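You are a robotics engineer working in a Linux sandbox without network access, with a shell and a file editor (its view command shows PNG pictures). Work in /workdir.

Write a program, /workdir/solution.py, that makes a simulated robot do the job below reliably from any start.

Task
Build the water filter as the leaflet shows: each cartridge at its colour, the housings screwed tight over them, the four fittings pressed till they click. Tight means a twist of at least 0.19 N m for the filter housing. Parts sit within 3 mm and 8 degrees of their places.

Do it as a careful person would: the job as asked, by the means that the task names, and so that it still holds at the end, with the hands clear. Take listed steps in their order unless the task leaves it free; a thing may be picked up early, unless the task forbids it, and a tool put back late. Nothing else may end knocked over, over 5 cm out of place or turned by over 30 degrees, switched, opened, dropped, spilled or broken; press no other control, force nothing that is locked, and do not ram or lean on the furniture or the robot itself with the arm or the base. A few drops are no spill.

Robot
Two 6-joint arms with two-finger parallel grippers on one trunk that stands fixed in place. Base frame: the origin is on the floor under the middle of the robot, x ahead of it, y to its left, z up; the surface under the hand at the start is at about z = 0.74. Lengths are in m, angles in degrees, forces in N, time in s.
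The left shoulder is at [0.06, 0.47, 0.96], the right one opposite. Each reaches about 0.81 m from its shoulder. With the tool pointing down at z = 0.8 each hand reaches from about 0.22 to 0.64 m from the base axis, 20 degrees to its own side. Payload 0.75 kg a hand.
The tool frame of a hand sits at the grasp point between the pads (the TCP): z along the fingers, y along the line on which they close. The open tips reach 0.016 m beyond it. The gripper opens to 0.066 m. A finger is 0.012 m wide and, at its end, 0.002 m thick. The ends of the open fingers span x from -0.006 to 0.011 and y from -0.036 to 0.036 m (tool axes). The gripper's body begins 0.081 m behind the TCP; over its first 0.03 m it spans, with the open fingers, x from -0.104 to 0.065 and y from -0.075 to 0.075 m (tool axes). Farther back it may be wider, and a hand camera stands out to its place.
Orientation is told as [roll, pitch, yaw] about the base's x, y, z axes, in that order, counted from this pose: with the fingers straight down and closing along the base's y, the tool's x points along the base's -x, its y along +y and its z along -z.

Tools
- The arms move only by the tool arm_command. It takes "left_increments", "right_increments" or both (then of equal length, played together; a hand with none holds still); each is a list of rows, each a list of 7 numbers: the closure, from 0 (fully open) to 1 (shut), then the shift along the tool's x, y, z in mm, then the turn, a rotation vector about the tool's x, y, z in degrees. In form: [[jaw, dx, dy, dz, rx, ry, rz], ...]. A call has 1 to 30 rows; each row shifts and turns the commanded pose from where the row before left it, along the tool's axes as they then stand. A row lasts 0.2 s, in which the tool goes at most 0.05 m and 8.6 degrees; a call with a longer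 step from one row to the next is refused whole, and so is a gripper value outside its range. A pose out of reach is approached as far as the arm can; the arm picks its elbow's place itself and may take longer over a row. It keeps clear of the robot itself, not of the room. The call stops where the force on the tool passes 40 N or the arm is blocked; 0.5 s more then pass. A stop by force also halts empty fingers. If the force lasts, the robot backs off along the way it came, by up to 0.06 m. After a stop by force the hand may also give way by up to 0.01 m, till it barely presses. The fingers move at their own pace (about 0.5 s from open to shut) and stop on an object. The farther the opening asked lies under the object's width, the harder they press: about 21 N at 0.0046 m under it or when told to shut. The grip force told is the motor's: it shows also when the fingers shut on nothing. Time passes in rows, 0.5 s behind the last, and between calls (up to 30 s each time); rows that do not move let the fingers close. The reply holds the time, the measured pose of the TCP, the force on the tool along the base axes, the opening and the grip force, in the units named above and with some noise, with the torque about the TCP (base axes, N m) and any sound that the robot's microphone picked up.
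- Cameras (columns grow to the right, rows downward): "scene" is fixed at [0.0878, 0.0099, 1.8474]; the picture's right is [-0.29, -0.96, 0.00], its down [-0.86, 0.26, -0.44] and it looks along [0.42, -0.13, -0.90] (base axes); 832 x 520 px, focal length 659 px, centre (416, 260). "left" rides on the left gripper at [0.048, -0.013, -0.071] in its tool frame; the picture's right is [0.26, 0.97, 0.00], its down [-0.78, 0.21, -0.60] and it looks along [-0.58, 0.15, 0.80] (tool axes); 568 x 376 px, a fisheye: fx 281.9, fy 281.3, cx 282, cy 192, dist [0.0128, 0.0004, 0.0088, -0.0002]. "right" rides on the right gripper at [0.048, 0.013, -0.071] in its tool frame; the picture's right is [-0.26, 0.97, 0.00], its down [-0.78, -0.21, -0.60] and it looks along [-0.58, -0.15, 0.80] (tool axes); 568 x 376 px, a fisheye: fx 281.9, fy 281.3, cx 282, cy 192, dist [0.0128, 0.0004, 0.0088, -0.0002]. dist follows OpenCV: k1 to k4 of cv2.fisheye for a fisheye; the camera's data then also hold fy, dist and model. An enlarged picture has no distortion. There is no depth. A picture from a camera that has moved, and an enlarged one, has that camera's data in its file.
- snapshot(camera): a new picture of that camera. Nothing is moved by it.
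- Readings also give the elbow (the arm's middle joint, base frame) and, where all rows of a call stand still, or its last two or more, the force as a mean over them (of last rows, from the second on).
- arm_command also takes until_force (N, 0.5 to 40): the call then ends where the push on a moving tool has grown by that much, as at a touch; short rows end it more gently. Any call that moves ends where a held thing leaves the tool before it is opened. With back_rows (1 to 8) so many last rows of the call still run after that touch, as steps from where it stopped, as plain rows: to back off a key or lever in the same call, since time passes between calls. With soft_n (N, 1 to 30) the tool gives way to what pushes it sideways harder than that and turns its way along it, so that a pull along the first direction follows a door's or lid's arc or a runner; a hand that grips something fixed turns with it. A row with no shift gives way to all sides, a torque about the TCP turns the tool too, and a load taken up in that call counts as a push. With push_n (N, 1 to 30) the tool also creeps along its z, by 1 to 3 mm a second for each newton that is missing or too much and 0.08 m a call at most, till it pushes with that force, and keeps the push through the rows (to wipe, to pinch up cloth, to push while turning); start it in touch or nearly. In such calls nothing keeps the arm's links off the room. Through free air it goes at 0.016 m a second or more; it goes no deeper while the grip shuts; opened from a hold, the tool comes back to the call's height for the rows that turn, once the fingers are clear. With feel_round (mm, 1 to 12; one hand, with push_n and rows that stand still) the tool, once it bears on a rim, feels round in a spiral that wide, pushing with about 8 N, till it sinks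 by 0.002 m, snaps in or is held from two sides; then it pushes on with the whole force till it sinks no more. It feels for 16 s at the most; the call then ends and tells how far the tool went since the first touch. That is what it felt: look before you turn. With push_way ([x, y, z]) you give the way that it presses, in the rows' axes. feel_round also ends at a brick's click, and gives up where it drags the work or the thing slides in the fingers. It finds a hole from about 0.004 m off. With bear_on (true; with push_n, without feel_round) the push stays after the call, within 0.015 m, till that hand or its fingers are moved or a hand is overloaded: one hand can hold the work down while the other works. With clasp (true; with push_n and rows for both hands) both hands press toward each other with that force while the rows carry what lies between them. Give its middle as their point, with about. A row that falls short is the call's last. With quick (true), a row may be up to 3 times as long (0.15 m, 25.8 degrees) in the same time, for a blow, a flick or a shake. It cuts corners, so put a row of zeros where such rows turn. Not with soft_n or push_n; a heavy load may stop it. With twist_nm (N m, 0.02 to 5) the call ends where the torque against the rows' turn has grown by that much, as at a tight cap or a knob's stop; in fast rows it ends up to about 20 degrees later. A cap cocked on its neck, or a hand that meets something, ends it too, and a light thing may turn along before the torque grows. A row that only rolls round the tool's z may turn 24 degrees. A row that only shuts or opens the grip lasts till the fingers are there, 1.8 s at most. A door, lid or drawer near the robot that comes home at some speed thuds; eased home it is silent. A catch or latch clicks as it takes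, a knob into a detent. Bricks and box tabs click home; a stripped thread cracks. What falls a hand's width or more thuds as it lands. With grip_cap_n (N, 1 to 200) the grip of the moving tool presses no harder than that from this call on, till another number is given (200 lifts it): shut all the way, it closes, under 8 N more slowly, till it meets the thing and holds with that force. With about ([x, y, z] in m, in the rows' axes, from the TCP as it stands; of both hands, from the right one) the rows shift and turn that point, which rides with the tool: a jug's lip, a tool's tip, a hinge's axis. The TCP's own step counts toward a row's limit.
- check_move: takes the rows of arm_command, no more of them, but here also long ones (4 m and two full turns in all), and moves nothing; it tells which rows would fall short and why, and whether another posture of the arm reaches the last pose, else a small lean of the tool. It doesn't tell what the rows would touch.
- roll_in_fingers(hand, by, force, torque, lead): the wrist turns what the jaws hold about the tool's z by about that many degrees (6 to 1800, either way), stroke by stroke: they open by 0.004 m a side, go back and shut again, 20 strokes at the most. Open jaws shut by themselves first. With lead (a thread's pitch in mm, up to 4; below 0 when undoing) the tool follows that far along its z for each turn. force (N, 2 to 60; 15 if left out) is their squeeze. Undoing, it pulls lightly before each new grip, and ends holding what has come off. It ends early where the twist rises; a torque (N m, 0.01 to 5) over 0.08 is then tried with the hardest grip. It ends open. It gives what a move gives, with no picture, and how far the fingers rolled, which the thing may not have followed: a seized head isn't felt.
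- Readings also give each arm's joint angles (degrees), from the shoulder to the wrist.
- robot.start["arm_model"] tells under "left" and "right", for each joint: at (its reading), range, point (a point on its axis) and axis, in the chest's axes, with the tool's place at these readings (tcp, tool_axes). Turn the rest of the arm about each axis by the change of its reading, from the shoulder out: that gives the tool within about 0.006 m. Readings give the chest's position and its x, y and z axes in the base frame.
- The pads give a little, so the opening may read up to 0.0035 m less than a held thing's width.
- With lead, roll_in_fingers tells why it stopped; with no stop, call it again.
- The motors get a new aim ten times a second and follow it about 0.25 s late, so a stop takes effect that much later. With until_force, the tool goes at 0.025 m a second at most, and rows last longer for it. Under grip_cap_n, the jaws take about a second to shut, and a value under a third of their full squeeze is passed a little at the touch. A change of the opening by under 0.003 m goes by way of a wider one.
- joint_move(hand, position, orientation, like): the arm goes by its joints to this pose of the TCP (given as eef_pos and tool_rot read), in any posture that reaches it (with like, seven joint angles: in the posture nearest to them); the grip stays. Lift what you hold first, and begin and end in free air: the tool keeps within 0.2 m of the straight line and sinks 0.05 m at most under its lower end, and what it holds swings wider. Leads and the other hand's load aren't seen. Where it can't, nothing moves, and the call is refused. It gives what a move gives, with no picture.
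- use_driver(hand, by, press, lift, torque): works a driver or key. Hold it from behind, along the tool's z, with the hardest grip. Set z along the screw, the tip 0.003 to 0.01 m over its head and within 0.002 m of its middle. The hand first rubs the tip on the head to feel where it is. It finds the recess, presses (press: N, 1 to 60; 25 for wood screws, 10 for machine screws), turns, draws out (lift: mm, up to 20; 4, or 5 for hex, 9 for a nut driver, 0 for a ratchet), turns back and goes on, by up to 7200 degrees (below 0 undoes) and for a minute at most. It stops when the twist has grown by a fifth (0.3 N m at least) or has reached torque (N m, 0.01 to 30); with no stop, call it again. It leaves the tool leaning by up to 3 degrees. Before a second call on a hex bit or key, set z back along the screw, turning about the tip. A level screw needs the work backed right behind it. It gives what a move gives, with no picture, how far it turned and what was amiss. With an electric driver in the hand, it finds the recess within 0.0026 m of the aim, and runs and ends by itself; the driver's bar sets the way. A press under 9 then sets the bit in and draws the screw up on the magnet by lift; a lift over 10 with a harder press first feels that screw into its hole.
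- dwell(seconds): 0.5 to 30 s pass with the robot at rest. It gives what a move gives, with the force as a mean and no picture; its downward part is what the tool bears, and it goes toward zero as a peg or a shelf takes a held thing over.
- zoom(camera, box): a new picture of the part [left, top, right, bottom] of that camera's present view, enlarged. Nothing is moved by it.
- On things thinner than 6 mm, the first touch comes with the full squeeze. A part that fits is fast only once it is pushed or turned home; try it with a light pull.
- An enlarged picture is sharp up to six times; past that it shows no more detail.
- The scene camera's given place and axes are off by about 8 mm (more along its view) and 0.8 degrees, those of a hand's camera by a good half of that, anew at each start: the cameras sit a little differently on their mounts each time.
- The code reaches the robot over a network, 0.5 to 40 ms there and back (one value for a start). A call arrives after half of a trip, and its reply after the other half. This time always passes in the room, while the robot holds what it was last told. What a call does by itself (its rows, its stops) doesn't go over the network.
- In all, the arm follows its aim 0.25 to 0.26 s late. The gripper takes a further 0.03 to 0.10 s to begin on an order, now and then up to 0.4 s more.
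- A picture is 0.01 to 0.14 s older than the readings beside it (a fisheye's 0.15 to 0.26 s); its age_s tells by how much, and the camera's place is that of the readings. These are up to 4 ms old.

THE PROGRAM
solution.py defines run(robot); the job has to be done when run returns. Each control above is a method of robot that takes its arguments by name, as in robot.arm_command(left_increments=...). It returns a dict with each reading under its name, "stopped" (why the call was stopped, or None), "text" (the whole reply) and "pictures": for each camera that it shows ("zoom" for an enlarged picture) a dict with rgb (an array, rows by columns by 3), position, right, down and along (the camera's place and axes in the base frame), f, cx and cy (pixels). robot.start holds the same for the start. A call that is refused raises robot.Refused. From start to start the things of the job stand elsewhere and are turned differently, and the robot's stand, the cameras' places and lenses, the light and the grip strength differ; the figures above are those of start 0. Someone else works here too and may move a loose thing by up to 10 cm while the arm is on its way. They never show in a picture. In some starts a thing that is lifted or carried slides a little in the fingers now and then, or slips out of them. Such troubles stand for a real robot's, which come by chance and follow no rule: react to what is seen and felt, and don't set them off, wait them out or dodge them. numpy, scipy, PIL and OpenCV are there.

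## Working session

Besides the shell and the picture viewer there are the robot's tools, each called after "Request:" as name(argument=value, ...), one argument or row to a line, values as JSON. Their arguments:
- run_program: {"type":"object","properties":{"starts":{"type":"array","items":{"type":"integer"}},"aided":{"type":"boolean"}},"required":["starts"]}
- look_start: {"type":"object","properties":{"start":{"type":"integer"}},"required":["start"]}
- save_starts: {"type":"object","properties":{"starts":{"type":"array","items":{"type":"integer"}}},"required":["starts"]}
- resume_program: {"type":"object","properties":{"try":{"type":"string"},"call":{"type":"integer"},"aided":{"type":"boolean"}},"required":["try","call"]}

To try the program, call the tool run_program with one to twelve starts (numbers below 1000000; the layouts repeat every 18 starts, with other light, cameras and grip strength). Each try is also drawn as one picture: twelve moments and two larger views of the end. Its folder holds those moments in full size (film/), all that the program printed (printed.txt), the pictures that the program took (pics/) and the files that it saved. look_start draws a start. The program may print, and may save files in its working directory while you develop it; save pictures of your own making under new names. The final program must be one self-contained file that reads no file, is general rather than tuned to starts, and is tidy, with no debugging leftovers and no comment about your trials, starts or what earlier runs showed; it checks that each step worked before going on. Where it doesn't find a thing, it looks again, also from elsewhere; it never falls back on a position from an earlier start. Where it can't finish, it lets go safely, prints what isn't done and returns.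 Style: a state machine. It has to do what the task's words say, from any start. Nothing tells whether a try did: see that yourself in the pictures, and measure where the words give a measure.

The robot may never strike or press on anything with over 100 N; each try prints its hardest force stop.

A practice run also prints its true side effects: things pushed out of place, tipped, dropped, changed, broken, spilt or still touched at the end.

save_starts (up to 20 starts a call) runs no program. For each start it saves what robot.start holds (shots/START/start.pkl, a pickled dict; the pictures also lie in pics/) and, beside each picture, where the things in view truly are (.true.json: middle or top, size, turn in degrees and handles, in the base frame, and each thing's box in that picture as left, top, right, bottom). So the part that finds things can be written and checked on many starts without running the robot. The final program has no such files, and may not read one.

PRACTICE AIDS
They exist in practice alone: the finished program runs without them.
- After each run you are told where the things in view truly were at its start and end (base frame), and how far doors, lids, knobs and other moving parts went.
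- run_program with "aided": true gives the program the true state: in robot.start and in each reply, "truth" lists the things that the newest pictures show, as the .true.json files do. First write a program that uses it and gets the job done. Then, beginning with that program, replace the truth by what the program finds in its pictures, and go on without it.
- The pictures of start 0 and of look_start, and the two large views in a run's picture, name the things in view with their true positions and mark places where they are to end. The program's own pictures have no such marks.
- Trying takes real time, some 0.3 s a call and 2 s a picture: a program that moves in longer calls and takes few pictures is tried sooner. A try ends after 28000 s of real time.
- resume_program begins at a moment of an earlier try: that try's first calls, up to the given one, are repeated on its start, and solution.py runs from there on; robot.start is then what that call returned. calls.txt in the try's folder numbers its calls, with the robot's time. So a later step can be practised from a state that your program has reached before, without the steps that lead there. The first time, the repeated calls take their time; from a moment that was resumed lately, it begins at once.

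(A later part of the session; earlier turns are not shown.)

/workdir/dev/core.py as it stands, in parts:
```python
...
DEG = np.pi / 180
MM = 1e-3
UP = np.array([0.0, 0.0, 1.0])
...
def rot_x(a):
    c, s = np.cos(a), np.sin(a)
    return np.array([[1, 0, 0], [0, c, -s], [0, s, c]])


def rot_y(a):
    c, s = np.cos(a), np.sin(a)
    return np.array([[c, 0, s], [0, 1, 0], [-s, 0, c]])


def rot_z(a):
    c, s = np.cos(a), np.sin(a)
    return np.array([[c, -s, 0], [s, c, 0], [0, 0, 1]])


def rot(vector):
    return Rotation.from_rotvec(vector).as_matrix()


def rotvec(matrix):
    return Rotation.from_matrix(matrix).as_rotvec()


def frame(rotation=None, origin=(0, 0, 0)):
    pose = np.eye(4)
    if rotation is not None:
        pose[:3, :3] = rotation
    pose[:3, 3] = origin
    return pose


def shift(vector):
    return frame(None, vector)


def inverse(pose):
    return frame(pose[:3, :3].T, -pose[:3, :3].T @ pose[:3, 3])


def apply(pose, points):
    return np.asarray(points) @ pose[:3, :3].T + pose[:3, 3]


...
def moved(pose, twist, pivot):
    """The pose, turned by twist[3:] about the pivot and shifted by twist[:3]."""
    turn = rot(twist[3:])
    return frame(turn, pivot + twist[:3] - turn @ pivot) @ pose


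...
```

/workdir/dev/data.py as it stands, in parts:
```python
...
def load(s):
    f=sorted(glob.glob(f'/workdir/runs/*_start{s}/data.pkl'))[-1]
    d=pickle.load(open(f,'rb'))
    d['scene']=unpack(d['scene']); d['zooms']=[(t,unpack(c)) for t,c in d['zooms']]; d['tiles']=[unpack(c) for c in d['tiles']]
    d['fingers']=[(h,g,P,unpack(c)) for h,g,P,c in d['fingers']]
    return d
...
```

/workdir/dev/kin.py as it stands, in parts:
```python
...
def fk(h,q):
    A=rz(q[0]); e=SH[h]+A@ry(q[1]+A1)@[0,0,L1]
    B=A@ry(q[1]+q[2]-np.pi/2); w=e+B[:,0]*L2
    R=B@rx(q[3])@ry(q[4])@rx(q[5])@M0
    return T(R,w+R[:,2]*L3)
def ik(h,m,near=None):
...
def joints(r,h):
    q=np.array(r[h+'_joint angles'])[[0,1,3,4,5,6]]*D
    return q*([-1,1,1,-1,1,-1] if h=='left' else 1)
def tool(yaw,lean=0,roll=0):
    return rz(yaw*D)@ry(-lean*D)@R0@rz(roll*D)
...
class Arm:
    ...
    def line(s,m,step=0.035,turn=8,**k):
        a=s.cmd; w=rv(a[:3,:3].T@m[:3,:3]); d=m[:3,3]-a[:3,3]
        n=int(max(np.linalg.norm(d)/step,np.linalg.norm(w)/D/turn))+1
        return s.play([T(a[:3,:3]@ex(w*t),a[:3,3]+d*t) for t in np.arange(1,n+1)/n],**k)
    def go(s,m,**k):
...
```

```bash
cd /workdir/dev && cat > fit_kin.py <<'EOF'
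from core import *
import pickle,kin,sys
from scipy.optimize import least_squares
cal=pickle.load(open('cal.pkl','rb'))
from collections import Counter
print(Counter((c['s'],c['h']) for c in cal))
def chain(h,q):
    A=rot_z(q[0]); s=kin.SH[h]; e=s+A@rot_y(q[1]+kin.A1)@[0,0,kin.L1]
    B=A@rot_y(q[1]+q[2]-np.pi/2); w=e+B[:,0]*kin.L2
    C=B@rot_x(q[3]); E=C@rot_y(q[4]); R=E@rot_x(q[5])@kin.M0
    ax=np.array([UP,A[:,1],A[:,1],B[:,0],C[:,1],E[:,0]]); pt=np.array([s,s,e,w,w,w])
    return frame(R,w+R[:,2]*kin.L3),ax,pt,(s,e,w)
def torques(h,q):
    P,ax,pt,(s,e,w)=chain(h,q)
    ms=[(1,0.8,s+(e-s)*0.68),(2,0.32,e+(w-e)*0.35),(3,0.41,e+(w-e)*0.85),(4,0.12,w+P[:3,2]*0.046),(5,0.25,w+P[:3,2]*0.11-P[:3,0]*0.01),(5,0.35,w+P[:3,2]*0.11-P[:3,0]*0.02)]
    return np.array([sum(ax[j]@np.cross(c-pt[j],[0,0,-9.81*m]) for k,m,c in ms if k>=j) for j in range(6)])
def model(h,q,x,mode):
    tau=torques(h,q)
    dq=x[0:6]*DEG+x[6:12]*DEG*tau
    if mode>=1: dq=dq+x[27:33]*DEG*np.tanh(tau/np.array([1,.3,.3,.05,.05,.02]))
    if mode>=2: dq=dq+x[33:39]*DEG*np.sin(q)+x[39:45]*DEG*np.cos(q)
    return dq
def res(x,items,mode,pr=True):
    out=[]
    for c in items:
        h=c['h']; q=c['q']; dq=model(h,q,x,mode)
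        T=moved(kin.fk(h,q+dq),np.r_[x[12:15]*MM,x[15:18]*DEG],kin.SH[h])
        cam=T@inverse(c['P'])@c['C']@frame(rot(x[21:24]*DEG),x[18:21]*MM)
        B=cam@c['CB']; g=c['g']@frame(rot_z(x[26]*DEG),[x[24]*MM,x[25]*MM,0])
        piv=c['P'][:3,3]
        E=B@inverse(g)
        out.append(np.r_[(apply(E,piv)-piv)/MM,rotvec(E[:3,:3])/DEG])
    out=np.array(out)
    if not pr: return out
    return np.r_[(out/[.4,.4,.4,.15,.15,.15]).ravel(),x/sd]
sd=np.r_[[1.5]*6,[1,.5,.5,2,2,2],[2]*3,[.5]*3,[3]*3,[.6]*3,.5,.5,.4,[.7]*6,[.7]*12]
np.set_printoptions(precision=2,suppress=True,linewidth=200)
for key in sorted({(c['s'],c['h']) for c in cal}):
    items=[c for c in cal if (c['s'],c['h'])==key and c['sup']>0.6]
    for c in items: c['q']=kin.ik(c['h'],c['P'],kin.joints(c['r'],c['h']))
    print(key,len(items),'raw rms',np.sqrt((res(np.zeros(45),items,0,False)**2).mean(0)))
    for mode in (0,1,2):
        f=least_squares(res,np.zeros(45),args=(items,mode),loss='soft_l1',max_nfev=8); x=f.x
        print('  mode',mode,'rms',np.sqrt((res(x,items,mode,False)**2).mean(0)),'off',x[:6],'flex',x[6:12],*(('play',x[27:33]) if mode==1 else ()))
        if mode==0: print('       root',x[12:18],'cam',x[18:24])
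EOF
time python3 fit_kin.py
```

```text
Counter({(2, 'right'): 20, (6, 'right'): 20, (8, 'right'): 20, (10, 'right'): 20, (15, 'right'): 20, (2, 'left'): 12, (6, 'left'): 12, (8, 'left'): 12, (10, 'left'): 12, (15, 'left'): 12})
(2, 'left') 12 raw rms [5.53 7.1  8.27 2.19 1.73 3.07]
  mode 0 rms [2.92 4.26 5.78 0.99 2.16 2.48] off [-0.14 -0.    0.09  0.03  0.07  0.13] flex [-0.    0.    0.34 -0.01  0.02  0.  ]
       root [-0.02  0.03  0.    0.06 -0.12 -0.14] cam [-0.01 -0.02 -0.04  0.01 -0.06  0.12]
  mode 1 rms [2.98 4.11 5.8  0.95 2.19 2.47] off [-0.14 -0.    0.08  0.03  0.07  0.13] flex [-0.    0.    0.32 -0.01  0.02  0.  ] play [ 0.   -0.    0.08 -0.02  0.07  0.04]
  mode 2 rms [2.91 3.25 5.39 0.75 1.9  1.74] off [-0.16 -0.01  0.1   0.07  0.06  0.28] flex [ 0.   -0.03  0.39 -0.02  0.01  0.  ]
(2, 'right') 20 raw rms [5.91 5.69 4.84 3.16 0.59 4.07]
  mode 0 rms [3.   1.   3.84 1.8  0.5  1.38] off [-0.26 -0.18  0.15  1.05 -0.05  0.99] flex [ 0.   -0.07  0.35  0.26 -0.09 -0.02]
       root [-0.2  -0.08 -0.08  0.11 -0.08 -0.26] cam [ 0.09 -0.07 -0.06 -0.01 -0.43  0.8 ]
  mode 1 rms [2.17 1.25 3.52 1.8  0.52 1.34] off [-0.24 -0.17  0.14  0.97 -0.01  0.95] flex [ 0.   -0.06  0.34  0.2  -0.06 -0.02] play [-0.   -0.17  0.14  0.37 -0.22 -0.32]
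  mode 2 rms [1.98 1.24 2.45 1.47 0.72 1.21] off [-0.21 -0.13  0.13  0.81 -0.07  0.87] flex [ 0.   -0.06  0.32  0.17 -0.05 -0.02]
(6, 'left') 12 raw rms [6.14 3.66 8.91 3.03 0.8  3.66]
  mode 0 rms [5.39 3.75 2.   2.45 0.35 3.64] off [-0.02 -0.01  0.   -0.02 -0.   -0.01] flex [-0.   -0.12  0.01 -0.   -0.    0.  ]
       root [-0.   -0.    0.   -0.02 -0.   -0.02] cam [ 0.   -0.   -0.    0.   -0.   -0.01]
  mode 1 rms [5.42 3.76 2.15 2.43 0.36 3.64] off [-0.02 -0.01  0.   -0.02 -0.   -0.01] flex [ 0.   -0.12  0.   -0.   -0.    0.  ] play [-0.   -0.01  0.   -0.01 -0.    0.  ]
  mode 2 rms [5.34 3.76 2.24 2.42 0.36 3.65] off [-0.02 -0.01  0.   -0.02 -0.   -0.01] flex [ 0.   -0.12  0.   -0.   -0.    0.  ]
(6, 'right') 20 raw rms [4.72 7.95 5.93 0.79 2.86 1.38]
  mode 0 rms [4.84 4.63 3.74 0.36 1.86 0.38] off [ 0.23  0.15 -0.08 -0.33 -0.36 -0.36] flex [ 0.    0.14 -0.3   0.03 -0.03  0.  ]
       root [ 0.05  0.01 -0.06 -0.51 -0.13  0.23] cam [-0.1   0.1   0.12 -0.16 -0.11 -0.42]
  mode 1 rms [4.8  4.59 3.61 0.34 1.72 0.41] off [ 0.25  0.13 -0.07 -0.3  -0.32 -0.35] flex [ 0.    0.11 -0.26  0.02 -0.03  0.  ] play [ 0.    0.13 -0.07  0.2  -0.25  0.04]
  mode 2 rms [4.53 4.33 2.97 0.32 0.91 0.23] off [ 0.27  0.16 -0.04 -0.35 -0.55 -0.25] flex [ 0.    0.02 -0.14 -0.02 -0.05  0.  ]
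(8, 'left') 12 raw rms [2.67 2.51 7.12 1.09 0.61 0.31]
  mode 0 rms [2.4  1.32 1.6  0.53 0.9  0.31] off [0.09 0.03 0.02 0.1  0.   0.04] flex [-0.    0.09  0.06  0.01  0.    0.  ]
       root [ 0.01  0.01 -0.    0.06 -0.03  0.09] cam [ 0.02 -0.01 -0.    0.01  0.03  0.05]
  mode 1 rms [2.38 1.32 1.59 0.51 0.9  0.3 ] off [0.09 0.02 0.02 0.09 0.   0.04] flex [0.   0.08 0.05 0.01 0.   0.  ] play [0.   0.02 0.02 0.03 0.   0.03]
  mode 2 rms [2.35 1.3  1.55 0.49 0.85 0.28] off [0.06 0.02 0.01 0.08 0.   0.03] flex [0.   0.08 0.04 0.01 0.   0.  ]
(8, 'right') 20 raw rms [2.82 3.93 2.51 1.71 1.17 1.06]
  mode 0 rms [2.42 2.37 1.53 0.75 0.58 0.42] off [ 0.16  0.13 -0.02 -0.62 -0.08 -0.33] flex [ 0.    0.03 -0.11 -0.01 -0.05 -0.  ]
       root [ 0.01  0.   -0.03 -0.39 -0.11  0.15] cam [ 0.14  0.07  0.09 -0.16  0.25 -0.37]
  mode 1 rms [2.27 2.28 1.58 0.81 0.57 0.42] off [ 0.15  0.12 -0.02 -0.58 -0.08 -0.32] flex [ 0.    0.03 -0.09 -0.01 -0.04 -0.  ] play [-0.    0.12 -0.02 -0.03 -0.25  0.  ]
  mode 2 rms [2.52 2.29 1.39 0.92 0.52 0.57] off [ 0.12  0.1  -0.03 -0.52 -0.06 -0.32] flex [ 0.    0.04 -0.12 -0.01 -0.04 -0.  ]
(10, 'left') 12 raw rms [8.51 2.17 1.24 1.35 0.36 0.65]
  mode 0 rms [0.3  0.64 0.34 0.11 0.04 0.06] off [ 0.26 -0.19  0.17  0.29  1.22  0.31] flex [ 0.   -0.01 -0.11 -0.31  0.31  0.06]
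       root [ 0.92 -1.34  0.38  0.28  0.38  0.11] cam [-0.05  2.36  3.29  0.1   0.17  0.39]
  mode 1 rms [0.4  0.6  0.48 0.22 0.08 0.13] off [ 0.25  0.01 -0.    0.36  0.83  0.44] flex [-0.   -0.02 -0.16 -0.36 -0.11 -0.  ] play [-0.    0.01  0.   -0.32  0.46  0.12]
  mode 2 rms [0.66 1.2  0.55 0.39 0.08 0.24] off [ 0.19  0.11 -0.06  0.33  0.44  0.27] flex [-0.    0.02 -0.25 -0.11  0.11 -0.  ]
(10, 'right') 20 raw rms [3.24 3.97 4.59 2.82 1.98 0.68]
  mode 0 rms [2.94 3.44 2.48 2.1  1.15 0.49] off [-0.03  0.03  0.01  0.7  -0.04  0.07] flex [ 0.    0.04  0.05 -0.02 -0.   -0.  ]
       root [ 0.01  0.02 -0.01  0.35  0.34 -0.03] cam [ 0.11  0.09  0.08 -0.14  0.23  0.14]
  mode 1 rms [2.89 3.37 2.47 2.11 1.19 0.49] off [-0.03  0.02  0.01  0.7  -0.04  0.07] flex [-0.    0.04  0.05 -0.02 -0.   -0.  ] play [ 0.    0.02  0.01 -0.08 -0.02 -0.01]
  mode 2 rms [2.91 3.26 2.24 1.91 1.05 0.44] off [-0.06  0.02  0.01  0.55 -0.05  0.03] flex [-0.    0.03  0.04 -0.01 -0.    0.  ]
(15, 'left') 12 raw rms [2.54 0.62 2.02 0.82 1.78 1.86]
  mode 0 rms [1.46 0.69 1.86 0.93 1.04 0.5 ] off [-0.1  -0.02  0.02  0.07 -0.12  0.6 ] flex [ 0.   -0.03  0.12  0.04 -0.03 -0.01]
       root [-0.05  0.08 -0.05  0.12 -0.24 -0.09] cam [-0.08 -0.08 -0.07 -0.14 -0.52  0.44]
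  mode 1 rms [1.4  0.69 1.95 0.93 0.97 0.48] off [-0.1  -0.02  0.02  0.06 -0.1   0.58] flex [-0.   -0.03  0.13  0.03 -0.03 -0.01] play [ 0.   -0.02  0.02  0.07 -0.1  -0.17]
  mode 2 rms [1.23 0.68 2.01 0.9  0.87 0.51] off [-0.09 -0.02  0.02  0.06 -0.07  0.54] flex [-0.   -0.03  0.12  0.01 -0.02 -0.01]
(15, 'right') 20 raw rms [3.05 3.09 5.72 2.97 1.73 4.02]
  mode 0 rms [1.96 1.21 3.38 1.86 0.28 1.56] off [-0.2   0.06  0.08  1.16  0.13  0.74] flex [-0.   -0.03  0.19  0.   -0.06 -0.  ]
       root [-0.03  0.02 -0.02  0.3   0.36 -0.2 ] cam [-0.1   0.09  0.15 -0.17 -0.6   0.58]
  mode 1 rms [1.95 1.14 3.36 1.85 0.29 1.58] off [-0.2   0.05  0.07  1.17  0.13  0.73] flex [ 0.   -0.03  0.17  0.01 -0.05 -0.  ] play [-0.    0.05  0.07 -0.05 -0.04 -0.02]
  mode 2 rms [1.73 0.85 2.74 1.49 0.29 1.45] off [-0.22  0.04  0.06  0.92  0.02  0.65] flex [ 0.   -0.04  0.15  0.01 -0.05 -0.  ]
real	2m28.736s
user	2m22.482s
sys	0m0.108s
```

```bash
cd /workdir/dev && python3 - <<'EOF'
src=open('fit_kin.py').read()
src=src[:src.index("sd=np.r_")]
src+='''
sd=np.r_[[1.5]*6,[1,.5,.5,2,2,2],[2]*3,[.5]*3,[3]*3,[.6]*3,.5,.5,.4,[.7]*6,[.7]*12]
np.set_printoptions(precision=2,suppress=True,linewidth=200)
def solve(items,mode):
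    x=np.zeros(45); n=[27,33,45][mode]
    for it in range(3):
        r=res(x,items,mode)
        if it<2:
            J=np.array([(res(x+np.eye(45)[k]*.01,items,mode)-r)/.01 for k in range(n)]).T
        w=np.ones(len(r)) if it==0 else np.r_[1/np.sqrt(1+(r[:-45]/3)**2),np.ones(45)]
        x[:n]-=np.linalg.lstsq(J*w[:,None],r*w,rcond=None)[0]
    return x
if __name__=='__main__':
  for key in sorted({(c['s'],c['h']) for c in cal}):
    items=[c for c in cal if (c['s'],c['h'])==key and c['sup']>0.6]
    for c in items: c['q']=kin.ik(c['h'],c['P'],kin.joints(c['r'],c['h']))
    print(key,len(items),'raw rms',np.sqrt((res(np.zeros(45),items,0,False)**2).mean(0)))
    for mode in (0,1,2):
        x=solve(items,mode)
        print('  mode',mode,'rms',np.sqrt((res(x,items,mode,False)**2).mean(0)),*(('off',x[:6],'flex',x[6:12]) if mode<2 else ()),*(('play',x[27:33]) if mode==1 else ()))
        if mode==0: print('       root',x[12:18],'cam',x[18:24])
'''
open('fit_kin.py','w').write(src)
EOF
time python3 fit_kin.py
```

```text
Counter({(2, 'right'): 20, (6, 'right'): 20, (8, 'right'): 20, (10, 'right'): 20, (15, 'right'): 20, (2, 'left'): 12, (6, 'left'): 12, (8, 'left'): 12, (10, 'left'): 12, (15, 'left'): 12})
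(2, 'left') 12 raw rms [5.53 7.1  8.27 2.19 1.73 3.07]
  mode 0 rms [0.34 0.39 0.21 0.08 0.05 0.07] off [ 0.21  0.98 -0.67 -1.02  1.35  3.36] flex [-0.   -0.01 -0.1   0.12 -0.37 -0.03]
       root [-2.45  4.07 -7.42 -0.02 -1.29  0.02] cam [-1.97 -3.16 -2.78  0.08 -0.31  0.54]
  mode 1 rms [0.33 0.39 0.21 0.08 0.05 0.07] off [ 0.21  0.83 -0.62 -1.02  1.12  3.37] flex [-0.   -0.01 -0.08  0.19 -0.39  0.03] play [-0.    0.18 -0.14 -0.02  0.24 -0.  ]
  mode 2 rms [0.22 0.42 0.19 0.07 0.07 0.05]
(2, 'right') 20 raw rms [5.91 5.69 4.84 3.16 0.59 4.07]
  mode 0 rms [0.28 0.44 0.28 0.08 0.09 0.07] off [-0.83 -0.02  0.1   2.62  0.56  2.37] flex [ 0.   -0.   -0.06  0.1   0.    0.48]
       root [ -3.78  -1.83 -12.48   0.29  -1.05  -0.09] cam [ 0.05  1.36 -1.59  0.12 -0.09  0.41]
  mode 1 rms [0.28 0.43 0.28 0.08 0.09 0.07] off [-0.83 -0.01  0.03  2.61  0.56  2.37] flex [ 0.   -0.   -0.04  0.22 -0.17  0.02] play [-0.   -0.    0.01 -0.04  0.03  0.03]
  mode 2 rms [0.31 0.36 0.26 0.07 0.08 0.05]
(6, 'left') 12 raw rms [6.14 3.66 8.91 3.03 0.8  3.66]
  mode 0 rms [0.47 0.42 0.36 0.09 0.1  0.09] off [-0.11 -0.73  0.05 -1.12 -2.79 -2.14] flex [ 0.    0.01  0.   -0.42  0.23 -0.3 ]
       root [-6.95  7.01 -6.24  0.15 -0.14 -0.01] cam [-2.61 -0.98 -4.9  -0.11 -0.3  -0.55]
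  mode 1 rms [0.46 0.42 0.35 0.1  0.1  0.09] off [-0.11 -0.59 -0.01 -1.12 -2.89 -2.14] flex [ 0.    0.01  0.02 -0.44 -0.12 -0.14] play [ 0.   -0.13 -0.    0.01  0.17 -0.01]
  mode 2 rms [0.4  0.38 0.33 0.08 0.1  0.06]
(6, 'right') 20 raw rms [4.72 7.95 5.93 0.79 2.86 1.38]
  mode 0 rms [0.25 0.23 0.22 0.06 0.07 0.06] off [ 0.54  0.47  0.09 -0.76 -1.64 -1.11] flex [ 0.   -0.01  0.01  0.01  0.06 -0.26]
       root [-4.93 -2.68 -7.9  -0.13 -1.28  0.06] cam [-3.63  4.88  8.01  0.05 -0.17 -0.2 ]
  mode 1 rms [0.25 0.23 0.21 0.06 0.07 0.05] off [ 0.54  0.38  0.03 -0.77 -1.61 -1.11] flex [ 0.   -0.01  0.02 -0.03  0.19 -0.4 ] play [-0.    0.08  0.01 -0.   -0.06  0.01]
  mode 2 rms [0.21 0.2  0.19 0.05 0.07 0.05]
(8, 'left') 12 raw rms [2.67 2.51 7.12 1.09 0.61 0.31]
  mode 0 rms [0.25 0.15 0.21 0.05 0.06 0.06] off [-0.39  0.11  0.35  1.44 -0.45 -0.75] flex [-0.    0.03  0.06  0.14  0.52 -0.59]
       root [ 1.24 -1.71 -0.17  0.11 -0.34 -0.04] cam [ 4.44 -2.76 -0.49  0.12  0.03 -0.31]
  mode 1 rms [0.22 0.15 0.22 0.05 0.05 0.05] off [-0.39  0.07  0.28  1.43 -0.36 -0.75] flex [ 0.    0.02  0.05 -0.12  0.5   0.19] play [ 0.    0.02  0.06  0.07 -0.08 -0.04]
  mode 2 rms [0.18 0.11 0.11 0.05 0.05 0.02]
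(8, 'right') 20 raw rms [2.82 3.93 2.51 1.71 1.17 1.06]
  mode 0 rms [0.76 0.31 0.38 0.1  0.2  0.04] off [ 0.49 -0.08 -0.56 -1.75  0.07 -0.18] flex [-0.   -0.01  0.2  -0.26 -0.28  0.31]
       root [ 1.11  1.31 -1.21 -0.37  0.11  0.06] cam [ 2.38  2.23  1.15 -0.61  0.11 -0.06]
  mode 1 rms [0.76 0.31 0.38 0.1  0.2  0.03] off [ 0.49 -0.07 -0.47 -1.75  0.07 -0.18] flex [-0.   -0.01  0.2  -0.25 -0.28  0.43] play [-0.   -0.01 -0.1  -0.   -0.   -0.01]
  mode 2 rms [0.65 0.28 0.35 0.09 0.22 0.03]
(10, 'left') 12 raw rms [8.51 2.17 1.24 1.35 0.36 0.65]
  mode 0 rms [0.22 0.24 0.16 0.06 0.05 0.07] off [ 0.33 -0.11  0.75  0.28  1.19  0.49] flex [-0.   -0.01 -0.14  0.25  0.09  0.16]
       root [ 2.   -2.58  0.13 -0.02  0.16  0.04] cam [-0.05  2.06  3.81 -0.01  0.22  0.25]
  mode 1 rms [0.19 0.24 0.15 0.06 0.04 0.07] off [ 0.33 -0.12  0.47  0.29  1.18  0.49] flex [ 0.   -0.01 -0.09  0.49 -0.1   0.03] play [ 0.   -0.03  0.1  -0.12  0.08  0.02]
  mode 2 rms [0.16 0.18 0.14 0.05 0.04 0.05]
(10, 'right') 20 raw rms [3.24 3.97 4.59 2.82 1.98 0.68]
  mode 0 rms [0.7  0.34 0.36 0.08 0.2  0.04] off [-1.06 -0.53 -0.05  3.38 -0.19 -1.16] flex [ 0.    0.02  0.06  0.34  0.24 -0.25]
       root [-0.17 -0.99 -2.16  0.25  0.2  -0.12] cam [ 2.45  0.61  4.46 -0.1   0.14 -0.25]
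  mode 1 rms [0.7  0.34 0.36 0.08 0.19 0.04] off [-1.06 -0.44 -0.11  3.4  -0.21 -1.16] flex [-0.    0.02  0.09  0.46  0.56  0.12] play [ 0.   -0.09 -0.02 -0.04 -0.05 -0.02]
  mode 2 rms [0.67 0.32 0.32 0.08 0.19 0.05]
(15, 'left') 12 raw rms [2.54 0.62 2.02 0.82 1.78 1.86]
  mode 0 rms [0.22 0.18 0.12 0.06 0.03 0.06] off [ 0.09  0.25 -0.61 -1.12 -0.58  2.09] flex [-0.    0.    0.16  0.34  0.43  0.11]
       root [-1.86  3.34 -6.06 -0.17 -0.82  0.01] cam [-2.11 -0.2   0.99  0.11 -0.16  0.4 ]
  mode 1 rms [0.22 0.17 0.11 0.07 0.03 0.06] off [ 0.09  0.2  -0.47 -1.11 -0.56  2.06] flex [-0.   -0.    0.15  0.11  0.35  0.13] play [ 0.    0.04 -0.1   0.1  -0.01 -0.03]
  mode 2 rms [0.13 0.17 0.09 0.06 0.04 0.04]
(15, 'right') 20 raw rms [3.05 3.09 5.72 2.97 1.73 4.02]
  mode 0 rms [0.57 0.33 0.42 0.08 0.08 0.1 ] off [-1.05  0.11 -0.81  3.24  0.58  2.  ] flex [-0.   -0.03  0.04 -0.42 -0.05 -0.02]
       root [-3.53 -2.05 -6.65 -0.16 -0.23 -0.12] cam [-1.88 -0.99  2.86 -0.38 -0.1   0.42]
  mode 1 rms [0.48 0.36 0.4  0.07 0.1  0.1 ] off [-1.06  0.06 -0.73  3.25  0.59  1.97] flex [-0.   -0.03  0.06 -0.29  0.13  0.12] play [-0.    0.01 -0.16 -0.07 -0.09 -0.01]
  mode 2 rms [0.44 0.34 0.39 0.09 0.09 0.08]
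real	0m35.611s
user	0m35.382s
sys	0m0.079s
```

```bash
cd /workdir/dev && cat > fit_kin2.py <<'EOF'
from fit_kin import *
import fit_kin as fk_
def res2(x,items,pr=True):
    out=[]
    for c in items:
        h=c['h']; k=0 if h=='left' else 21; y=x[k:k+21]; q=c['q']; tau=c['tau']
        dq=y[:6]*DEG+y[6:12]*DEG*tau
        T=shift(y[18:21]*MM)@kin.fk(h,q+dq)
        cam=T@inverse(kin.fk(h,q))@c['C']@frame(rot(y[15:18]*DEG),y[12:15]*MM)
        B=cam@c['CB']; g=c['g']@frame(rot(x[45:48]*DEG),x[42:45]*MM)
        piv=c['P'][:3,3]; E=B@inverse(g)
        out.append(np.r_[(apply(E,piv)-piv)/MM,rotvec(E[:3,:3])/DEG])
    out=np.array(out)
    if not pr: return out
    return np.r_[(out/[.4,.4,.4,.1,.1,.1]).ravel(),x/sd2]
for flex,root in ((1e-3,1e-3),(1,1e-3),(1e-3,3)):
  print('flex',flex,'root',root)
  sd2=np.r_[np.tile(np.r_[[1,1,1,2,2,2],np.array([.5,.3,.3,1,1,1])*flex,[3]*3,[.5]*3,[root]*3],2),.5,.5,1.5,.7,.7,.4]
  for s in (2,6,8,10,15):
    items=[c for c in cal if c['s']==s and c['sup']>0.6]
    for c in items: c['q']=kin.ik(c['h'],c['P'],kin.joints(c['r'],c['h'])); c['tau']=torques(c['h'],c['q'])
    x=np.zeros(48)
    for it in range(3):
        r=res2(x,items)
        if it<2: J=np.array([(res2(x+np.eye(48)[k]*.01,items)-r)/.01 for k in range(48)]).T
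        w=np.ones(len(r)) if it==0 else np.r_[1/np.sqrt(1+(r[:-48]/2)**2),np.ones(48)]
        x-=np.linalg.lstsq(J*w[:,None],r*w,rcond=None)[0]
    R=res2(x,items,False)
    print(s,'rms',np.sqrt((R**2).mean(0)),'base',x[42:], *(('\n    L',x[:6],x[12:18],'\n    R',x[21:27],x[33:39]) if flex<.1 and root<.1 else ('flex',x[7:12],x[28:33]) if flex>.1 else ('root',x[18:21],x[39:42])))
    if s==8 and flex<.1 and root<.1:
        for c,e in zip(items,R):
            if c['h']=='right': print('     ',c['tag'],np.round(c['q']/DEG),e,round(c['sup'],2),c['n'])
EOF
python3 fit_kin2.py; python3 -c "
import pickle
for s in (2,6,8,10,15):
    d=pickle.load(open(f'/workdir/shots/{s}/start.pkl','rb')); print(d['chest position'],d['chest axes'])"
```

```text
Counter({(2, 'right'): 20, (6, 'right'): 20, (8, 'right'): 20, (10, 'right'): 20, (15, 'right'): 20, (2, 'left'): 12, (6, 'left'): 12, (8, 'left'): 12, (10, 'left'): 12, (15, 'left'): 12})
flex 0.001 root 0.001
2 rms [0.53 0.64 0.48 0.14 0.1  0.1 ] base [-0.43  0.94  5.61 -0.61  0.77  0.22] 
    L [ 0.6  -0.25 -0.11 -1.13  1.24  4.16] [-1.99 -2.5  -5.85 -0.09 -0.13  0.33] 
    R [-0.95 -0.5   0.01  2.72  0.69  2.31] [-0.27  1.68 -2.57  0.09  0.04  0.24]
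6 rms [0.45 0.3  1.01 0.07 0.1  0.09] base [-2.72  0.84  1.48 -0.48 -1.22 -0.18] 
    L [ 0.17 -0.35  0.49 -1.37 -2.4  -2.55] [-1.86  1.44 -8.13 -0.08 -0.37 -0.42] 
    R [ 0.16  0.11  0.18 -0.68 -1.48 -1.12] [-3.41  5.44  6.89  0.05 -0.2  -0.14]
8 rms [0.8  0.46 0.47 0.1  0.19 0.05] base [ 0.37 -1.63 -2.72 -0.37  0.04  0.04] 
    L [-0.45  0.83  0.    1.47 -0.22 -0.94] [ 3.5  -1.88 -0.87  0.23  0.02 -0.16] 
    R [ 0.63  0.63 -0.07 -1.81  0.07 -0.04] [ 2.29  1.64  1.97 -0.65  0.12  0.  ]
      pose [  7.  10. 108.  41.  60.  26.] [ 0.15  0.01 -0.37  0.14  0.09  0.03] 0.87 2159
      pose [30. 10. 88. 18. 72. 17.] [-0.32 -0.3  -0.08  0.07 -0.08  0.02] 0.92 2527
      pose [27. 20. 75.  7. 78.  8.] [ 0.28 -0.04  0.17  0.    0.15 -0.  ] 0.78 2161
      pose [ 41.  23.  81. -17.  60.  -6.] [ 0.04  0.24  0.36 -0.04  0.04  0.02] 0.78 1647
      wig1 [ 42.  25.  81. -17.  60.  -6.] [ 0.27 -0.17  0.55  0.03  0.08  0.04] 0.79 1628
      wig-1 [ 41.  23.  82. -18.  60.  -7.] [ 0.41 -0.14  0.31  0.01  0.13  0.02] 0.78 1651
      wig1 [ 42.  25.  81. -17.  60.  -6.] [ 0.34 -0.07  0.25 -0.    0.06  0.02] 0.79 1617
      wig-1 [ 41.  23.  82. -17.  59.  -7.] [0.51 0.09 0.35 0.01 0.11 0.  ] 0.78 1646
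      pose [ 54.  23.  92. -39.  51. -26.] [-0.67 -0.22 -0.04  0.13 -0.35  0.06] 0.85 1490
      pose [ 37.  26.  70.  -8.  65. -54.] [-0.24 -0.01 -0.01  0.03 -0.09 -0.02] 0.84 1584
      pose [ 28.  30.  70.   7.  64. -66.] [-0.02 -0.11 -0.25  0.05  0.02 -0.03] 0.83 1549
      pose [ 42.  26.  68.   2.  88. -34.] [-0.13 -0.53 -0.    0.04 -0.03  0.01] 0.9 2149
      pose [ 20.  41.  45.  13. 101. -60.] [-0.49 -0.22 -0.65  0.04 -0.02 -0.04] 0.95 2137
      pose [  32.   42.   37.    3.   94. -134.] [-0.62 -0.12 -0.36  0.02 -0.08 -0.03] 0.93 1945
      pose [  26.   39.   46.    8.   99. -146.] [-0.41 -0.6  -0.32  0.08  0.02 -0.03] 0.91 1734
      pose [  17.   -4.  131. -112.  -29. -158.] [-0.12 -0.22  0.11  0.15 -0.05  0.11] 0.85 2171
      pose [  38.  -18.  126. -172.  -39.  -89.] [ 0.4  -0.28  0.62  0.05  0.02  0.09] 0.95 2378
      pose [ 39.  10. 107. 172. -23. -82.] [ 0.09  0.69  0.45 -0.12  0.13 -0.02] 0.87 1670
      pose [ 45.  35.  56. 165. -76. -54.] [-0.53  0.39 -0.28 -0.24 -0.02 -0.05] 0.9 1535
      pose [ 45.  41.  42. 175. -91. -72.] [-4.02  0.88 -1.89 -0.36 -0.88 -0.05] 0.85 1955
10 rms [0.53 0.37 0.42 0.07 0.15 0.06] base [-1.79 -0.2   4.19  0.36 -0.23  0.1 ] 
    L [ 0.42 -0.33  0.06  0.31  1.21  0.58] [-0.03  2.14  3.76 -0.01  0.23  0.2 ] 
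    R [-0.92 -0.58  0.21  3.33 -0.18 -1.33] [ 2.45  0.86  3.84 -0.09  0.06 -0.15]
15 rms [0.63 0.31 0.48 0.08 0.08 0.1 ] base [ 1.38  0.09  4.44 -0.12  0.58  0.26] 
    L [ 0.43 -0.35  0.21 -1.19 -0.34  2.6 ] [-1.39  0.38 -0.27  0.11 -0.02  0.23] 
    R [-1.28 -0.02 -0.5   3.25  0.76  2.13] [-2.07 -0.49  2.34 -0.34  0.01  0.25]
flex 1 root 0.001
2 rms [0.51 0.63 0.47 0.14 0.09 0.1 ] base [-0.25  0.86  6.57 -0.6   0.71  0.22] flex [-0.   -0.04 -0.32  0.1  -0.27] [ 0.01 -0.14 -0.16 -0.07  0.35]
6 rms [0.44 0.29 0.67 0.09 0.1  0.12] base [-2.46  0.76  1.37 -0.46 -1.24 -0.18] flex [ 0.07  0.15  0.6  -0.47  0.2 ] [ 0.02 -0.06 -0.08  0.03 -0.01]
8 rms [0.81 0.39 0.42 0.09 0.19 0.04] base [ 0.22 -1.27 -2.68 -0.34  0.06  0.07] flex [ 0.02 -0.08  0.02  0.89 -0.28] [-0.03  0.16  0.04 -0.14  0.08]
10 rms [0.51 0.39 0.38 0.07 0.15 0.05] base [-1.24 -0.52  3.9   0.33 -0.27  0.08] flex [-0.03 -0.16  0.06  0.08  0.05] [ 0.04 -0.01  0.25  0.23 -0.3 ]
15 rms [0.62 0.27 0.43 0.08 0.08 0.1 ] base [ 1.2   0.17  4.69 -0.1   0.58  0.27] flex [ 0.01  0.19 -0.03  0.09  0.3 ] [ 0.02  0.05 -0.01  0.07 -0.66]
flex 0.001 root 3
2 rms [0.28 0.44 0.29 0.08 0.08 0.05] base [-0.09 -0.02  1.3  -0.77  0.83  0.35] root [ 2.14  3.06 -3.77] [ 0.63 -3.82 -0.92]
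6 rms [0.38 0.3  0.43 0.08 0.1  0.05] base [-0.25  0.16 -0.29 -0.46 -1.01 -0.11] root [-6.62  5.01  4.25] [-3.9  -0.39 -2.61]
8 rms [0.64 0.37 0.39 0.1  0.19 0.05] base [-0.01 -0.12 -0.72 -0.4   0.07  0.  ] root [ 1.56 -1.96  3.14] [2.06 1.62 0.76]
10 rms [0.63 0.29 0.32 0.07 0.16 0.05] base [-0.12 -0.07  1.67  0.33 -0.17  0.03] root [ 2.39 -1.7  -3.19] [-0.39 -2.6  -2.52]
15 rms [0.48 0.25 0.46 0.08 0.08 0.08] base [ 0.05 -0.05  1.35 -0.19  0.6   0.31] root [-0.67  2.81 -3.95] [-1.08 -1.39 -0.97]
[-0.0001, 0.0001, 0.9602] [[1.0, 0.0, 0.0], [0.0, 1.0, 0.0], [0.0, 0.0, 1.0]]
[0.0001, 0.0, 0.9601] [[1.0, 0.0, 0.0], [0.0, 1.0, 0.0], [0.0, 0.0, 1.0]]
[-0.0001, 0.0, 0.9601] [[1.0, 0.0, 0.0], [0.0, 1.0, 0.0], [0.0, 0.0, 1.0]]
[0.0001, 0.0, 0.9602] [[1.0, -0.0004, 0.0], [0.0004, 1.0, 0.0], [0.0, 0.0, 1.0]]
[-0.0001, 0.0001, 0.96] [[1.0, -0.0004, 0.0], [0.0004, 1.0, 0.0], [0.0, 0.0, 1.0]]
```

```bash
cd /workdir
cat > solution.py <<'EOF'
import sys; sys.path.insert(0,'/workdir/dev')
from kin import *
import pickle
def run(robot):
    A=Arm(robot,'right'); log=[]
    for tgt in (T(tool(40,0),(0.43,-0.15,0.93)),T(tool(30,40),(0.45,-0.25,0.93))):
        A.go(tgt); q0=ik('right',tgt,A.q)
        def rec(tag,q): log.append((tag,q0,q,ik('right',A.P,q),A.r['time_s'],A.r['right_contact_force'],A.r.get('right_mean force'),A.r['right_wrist_torque']))
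        rec('arr',q0)
        for d in (1,2,3,3,3,3.3,3.6,3,2,1,0,-1,-2,-2,-2,-2.3,-2,-1,0,1):
            q=q0+d*D*np.array([.3,-1,-.7,.6,.6,.6]); A.line(fk('right',q)); rec(d,q)
        for s in (1,2,5,10):
            A.r=robot.dwell(seconds=s); rec('dw',q)
    pickle.dump(log,open('log.pkl','wb'))
EOF
```

```text
(no output)
```

Request:
run_program(
  starts=[0],
)

```text
start 0: the program ran to its end; ended at 74 s after 50 calls; force stops 0; side effects: none; picture: runs/008_start0/film.png
truly, at the start (base frame, m): filter base middle [0.417, -0.107, 0.778], turned 19.0 degrees; sediment cartridge middle [0.359, 0.043, 0.795], turned -155.0 degrees; carbon cartridge middle [0.497, 0.166, 0.795], turned 13.0 degrees; fine cartridge middle [0.569, 0.124, 0.795], turned 22.0 degrees; filter housing middle [0.45, -0.27, 0.804], turned 97.0 degrees; filter housing middle [0.53, -0.4, 0.804], turned -90.0 degrees; filter housing middle [0.738, -0.334, 0.795], turned 111.0 degrees; vent stopper middle [0.296, 0.081, 0.754], turned -150.0 degrees; tap knob middle [0.528, -0.297, 0.758], turned -172.0 degrees; inlet elbow middle [0.651, 0.129, 0.757], turned -102.0 degrees; spout middle [0.365, -0.357, 0.759], turned 12.0 degrees; folded teal t-shirt middle [0.423, -0.558, 0.771], turned -89.0 degrees; folded teal t-shirt middle [0.416, -0.553, 0.75], turned -91.0 degrees; red long-sleeved top middle [0.55, 0.298, 0.768], its own corners (two of the hem, then the upper outer ends) [[0.563, 0.214, 0.744], [0.519, 0.223, 0.741], [0.477, 0.302, 0.755], [0.548, 0.358, 0.755]], the middle of its top edge [0.469, 0.319, 0.753], 15% lying open; water filter parts board middle [0.48, -0.12, 0.752], turned -90.0 degrees; yellow t-shirt middle [0.643, -0.545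, 0.769], its own corners (two of the hem, then the upper outer ends) [[0.692, -0.565, 0.742], [0.626, -0.56, 0.741], [0.558, -0.565, 0.741], [0.709, -0.507, 0.741]], the middle of its top edge [0.589, -0.53, 0.762], 20% lying open
truly, at the end (base frame, m): filter base middle [0.417, -0.107, 0.778], turned 19.0 degrees; sediment cartridge middle [0.359, 0.043, 0.795], turned -155.0 degrees; carbon cartridge middle [0.497, 0.166, 0.795], turned 13.0 degrees; fine cartridge middle [0.569, 0.124, 0.795], turned 22.0 degrees; filter housing middle [0.45, -0.27, 0.804], turned 97.0 degrees; filter housing middle [0.53, -0.4, 0.804], turned -90.0 degrees; filter housing middle [0.738, -0.334, 0.795], turned 111.0 degrees; vent stopper middle [0.296, 0.081, 0.754], turned -150.0 degrees; tap knob middle [0.528, -0.297, 0.758], turned -172.0 degrees; inlet elbow middle [0.651, 0.129, 0.757], turned -102.0 degrees; spout middle [0.365, -0.357, 0.759], turned 12.0 degrees; water filter parts board middle [0.48, -0.12, 0.752], turned -90.0 degrees; folded teal t-shirt middle [0.423, -0.558, 0.771], turned -89.0 degrees; folded teal t-shirt middle [0.416, -0.553, 0.75], turned -91.0 degrees; yellow t-shirt middle [0.643, -0.545, 0.769], its own corners (two of the hem, then the upper outer ends) [[0.692, -0.565, 0.742], [0.626, -0.56, 0.741], [0.558, -0.565, 0.741], [0.709, -0.507, 0.741]], the middle of its top edge [0.589, -0.53, 0.762], 20% lying open; red long-sleeved top middle [0.55, 0.298, 0.768], its own corners (two of the hem, then the upper outer ends) [[0.563, 0.214, 0.744], [0.519, 0.223, 0.741], [0.477, 0.302, 0.755], [0.548, 0.358, 0.755]], the middle of its top edge [0.469, 0.319, 0.753], 15% lying open
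```

```bash
cd /workdir && python3 -c "
import pickle,numpy as np
np.set_printoptions(precision=2,suppress=True,linewidth=200,floatmode='fixed',sign=' ')
D=np.pi/180
for tag,q0,q,r,t,f,mf,tq in pickle.load(open('runs/008_start0/log.pkl','rb')):
    print('%5s'%tag,'%5.1f'%t,'read',(r-q0)/D,'cmd-read',(q-r)/D,f)
"
```

```text
  arr   2.1 read [ 0.04 -1.05  1.24 -0.51 -0.08  0.45] cmd-read [-0.04  1.05 -1.24  0.51  0.08 -0.45] [-5.8, -6.6, -0.7]
    1   2.8 read [ 0.14 -0.82  0.07 -0.01  0.45  0.44] cmd-read [ 0.16 -0.18 -0.77  0.61  0.15  0.16] [-4.1, -4.1, -2.3]
    2   3.5 read [ 0.43 -0.73 -0.96  0.59  1.16  1.22] cmd-read [ 0.17 -1.27 -0.44  0.61  0.04 -0.02] [-1.5, -1.8, -3.5]
    3   4.5 read [ 0.87 -0.95 -2.05  0.97  1.95  1.80] cmd-read [ 0.03 -2.05 -0.05  0.83 -0.15  0.00] [-0.3, -1.2, -3.9]
    3   5.2 read [ 0.82 -1.02 -2.07  1.06  1.93  1.83] cmd-read [ 0.08 -1.98 -0.03  0.74 -0.13 -0.03] [1.9, 1.8, -2.0]
    3   5.9 read [ 0.83 -1.09 -2.02  1.06  1.86  1.84] cmd-read [ 0.07 -1.91 -0.08  0.74 -0.06 -0.04] [2.2, 1.0, -2.0]
  3.3   6.6 read [ 1.00 -1.32 -2.11  1.14  1.97  2.09] cmd-read [-0.01 -1.98 -0.20  0.84  0.01 -0.11] [-0.2, -0.5, -3.3]
  3.6   7.4 read [ 1.09 -1.59 -2.19  1.23  2.21  2.17] cmd-read [-0.01 -2.01 -0.33  0.93 -0.05 -0.01] [0.4, -0.1, -3.8]
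    3   8.1 read [ 1.14 -1.54 -2.32  1.21  1.99  2.22] cmd-read [-0.24 -1.46  0.22  0.59 -0.19 -0.42] [6.1, 6.0, 0.5]
    2   8.8 read [ 0.74 -1.55 -1.82  0.94  1.43  1.36] cmd-read [-0.14 -0.45  0.42  0.26 -0.23 -0.16] [2.9, 3.8, 1.6]
    1   9.6 read [ 0.28 -1.44 -1.25  0.46  0.88  0.48] cmd-read [ 0.02  0.44  0.55  0.14 -0.28  0.12] [1.5, 1.7, 4.0]
    0  10.4 read [ 0.07 -0.35 -0.63 -0.21  0.38 -0.09] cmd-read [-0.07  0.35  0.63  0.21 -0.38  0.09] [1.1, 0.8, 2.3]
   -1  11.1 read [-0.05  0.54  0.23 -1.13 -0.36 -0.40] cmd-read [-0.25  0.46  0.47  0.53 -0.24 -0.20] [1.9, 1.2, 2.5]
   -2  11.8 read [-0.52  1.36  1.15 -1.45 -1.12 -0.78] cmd-read [-0.08  0.64  0.25  0.25 -0.08 -0.42] [-0.2, -0.3, 1.3]
   -2  12.5 read [-0.52  1.43  1.23 -1.45 -1.17 -0.78] cmd-read [-0.08  0.57  0.17  0.25 -0.03 -0.42] [-0.1, 0.3, 1.2]
   -2  13.2 read [-0.53  1.43  1.28 -1.45 -1.21 -0.79] cmd-read [-0.07  0.57  0.12  0.25  0.01 -0.41] [-0.6, 0.6, 1.7]
 -2.3  14.2 read [-0.58  1.94  1.49 -1.78 -1.35 -1.15] cmd-read [-0.11  0.36  0.12  0.40 -0.03 -0.23] [-4.4, -3.3, -0.4]
   -2  14.9 read [-0.58  1.96  1.47 -1.77 -1.14 -1.06] cmd-read [-0.02  0.04 -0.07  0.57 -0.06 -0.14] [-0.2, -1.7, 0.5]
   -1  15.6 read [-0.41  1.96  0.66 -1.23 -0.42 -0.63] cmd-read [ 0.11 -0.96  0.04  0.63 -0.18  0.03] [-3.4, -4.2, -2.0]
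    0  16.3 read [-0.07  1.99  0.23 -0.69 -0.01 -0.02] cmd-read [ 0.07 -1.99 -0.23  0.69  0.01  0.02] [-1.1, -0.5, -3.5]
    1  17.1 read [ 0.19  1.02 -0.31  0.13  0.49  0.56] cmd-read [ 0.11 -2.02 -0.39  0.47  0.11  0.04] [0.0, -1.3, -3.4]
   dw  18.6 read [ 0.21  0.93 -0.35  0.13  0.52  0.58] cmd-read [ 0.09 -1.93 -0.35  0.47  0.08  0.02] [0.3, -0.2, -2.9]
   dw  21.1 read [ 0.25  0.85 -0.42  0.13  0.47  0.62] cmd-read [ 0.05 -1.85 -0.28  0.47  0.13 -0.02] [0.2, 0.9, -3.2]
   dw  26.6 read [ 0.26  0.75 -0.71  0.12  0.66  0.54] cmd-read [ 0.04 -1.75  0.01  0.48 -0.06  0.06] [1.9, 1.7, -2.4]
   dw  37.1 read [ 0.31  0.50 -0.86  0.11  0.75  0.59] cmd-read [-0.01 -1.50  0.16  0.49 -0.15  0.01] [2.6, 0.7, -1.3]
  arr  38.9 read [ 0.30  1.55 -0.87 -1.43  0.81  1.29] cmd-read [-0.30 -1.55  0.87  1.43 -0.81 -1.29] [5.3, 2.8, 0.2]
    1  39.6 read [ 0.21  0.56 -0.63 -0.02  0.87  0.95] cmd-read [ 0.09 -1.56 -0.07  0.62 -0.27 -0.35] [0.6, 0.3, -5.3]
    2  40.4 read [ 0.56 -0.43 -1.19 -0.08  1.28  2.42] cmd-read [ 0.04 -1.57 -0.21  1.28 -0.08 -1.22] [-0.4, -0.1, -3.5]
    3  41.1 read [ 0.68 -1.42 -1.68  1.75  1.52  1.48] cmd-read [ 0.22 -1.58 -0.42  0.05  0.28  0.32] [-0.2, -0.3, -5.9]
    3  41.8 read [ 0.71 -1.51 -1.72  1.79  1.54  1.54] cmd-read [ 0.19 -1.49 -0.38  0.01  0.26  0.26] [1.2, 0.1, -5.0]
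    3  42.5 read [ 0.71 -1.52 -1.81  1.77  1.65  1.56] cmd-read [ 0.19 -1.48 -0.29  0.03  0.15  0.24] [0.8, 0.0, -3.1]
  3.3  43.2 read [ 0.82 -1.93 -1.89  1.76  1.93  1.65] cmd-read [ 0.17 -1.37 -0.42  0.22  0.05  0.33] [0.9, 0.6, -3.5]
  3.6  44.0 read [ 1.00 -2.21 -2.13  1.94  2.12  2.04] cmd-read [ 0.08 -1.39 -0.39  0.22  0.04  0.12] [-0.2, -0.3, -4.7]
    3  44.8 read [ 1.06 -2.19 -2.24  0.63  1.72  3.02] cmd-read [-0.16 -0.81  0.14  1.17  0.08 -1.22] [1.6, 0.7, -1.1]
    2  45.5 read [ 0.81 -2.19 -1.97  0.72  1.53  1.70] cmd-read [-0.21  0.19  0.57  0.48 -0.33 -0.50] [1.5, 1.5, 2.2]
    1  46.2 read [ 0.41 -1.51 -1.24  0.44  0.86  0.36] cmd-read [-0.11  0.51  0.54  0.16 -0.26  0.24] [0.0, 1.5, 3.5]
    0  47.0 read [ 0.29 -0.59 -0.51 -0.74  0.19  0.71] cmd-read [-0.29  0.59  0.51  0.74 -0.19 -0.71] [0.9, 0.3, 3.2]
   -1  47.7 read [-0.35  0.36  0.27  0.39 -0.44 -1.81] cmd-read [ 0.05  0.64  0.43 -0.99 -0.16  1.21] [1.4, 1.1, 3.1]
   -2  48.6 read [-0.53  1.56  0.76 -1.31 -0.90 -1.35] cmd-read [-0.07  0.44  0.64  0.11 -0.30  0.15] [1.6, -0.9, 3.0]
   -2  49.3 read [-0.52  1.58  0.84 -1.47 -1.00 -1.27] cmd-read [-0.08  0.42  0.56  0.27 -0.20  0.07] [0.9, 0.5, 2.6]
   -2  50.0 read [-0.51  1.60  0.90 -1.51 -1.09 -1.22] cmd-read [-0.09  0.40  0.50  0.31 -0.11  0.02] [0.5, -0.7, 2.8]
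 -2.3  50.8 read [-0.74  1.80  1.11 -0.65 -1.29 -2.32] cmd-read [ 0.05  0.50  0.50 -0.73 -0.09  0.94] [1.0, -0.2, 3.1]
   -2  51.5 read [-0.62  1.77  1.08 -2.88 -1.02  0.48] cmd-read [ 0.02  0.23  0.32  1.68 -0.18 -1.68] [1.4, 0.0, 2.8]
   -1  52.2 read [-0.34  1.77  1.11 -1.85 -0.92  0.56] cmd-read [ 0.04 -0.77 -0.41  1.25  0.32 -1.16] [0.6, 0.5, -2.0]
    0  52.9 read [-0.03  1.35  0.47 -1.31 -0.04  0.76] cmd-read [ 0.03 -1.35 -0.47  1.31  0.04 -0.76] [0.5, -0.7, -3.8]
    1  53.6 read [ 0.27  0.45 -0.07 -0.60  0.12  1.47] cmd-read [ 0.03 -1.45 -0.63  1.20  0.48 -0.87] [0.0, 0.2, -5.4]
   dw  55.2 read [ 0.26  0.39 -0.21 -0.33  0.21  1.13] cmd-read [ 0.04 -1.39 -0.49  0.93  0.39 -0.53] [0.4, -0.2, -4.8]
   dw  57.7 read [ 0.27  0.27 -0.27 -0.36  0.19  1.17] cmd-read [ 0.03 -1.27 -0.43  0.96  0.41 -0.57] [0.6, 0.3, -4.5]
   dw  63.2 read [ 0.38  0.17 -0.48 -0.65  0.30  1.53] cmd-read [-0.08 -1.17 -0.22  1.25  0.30 -0.93] [2.2, 1.2, -2.4]
   dw  73.7 read [ 0.40 -0.04 -0.52 -0.72  0.35  1.61] cmd-read [-0.10 -0.96 -0.18  1.32  0.25 -1.01] [2.2, 0.9, -2.1]
```

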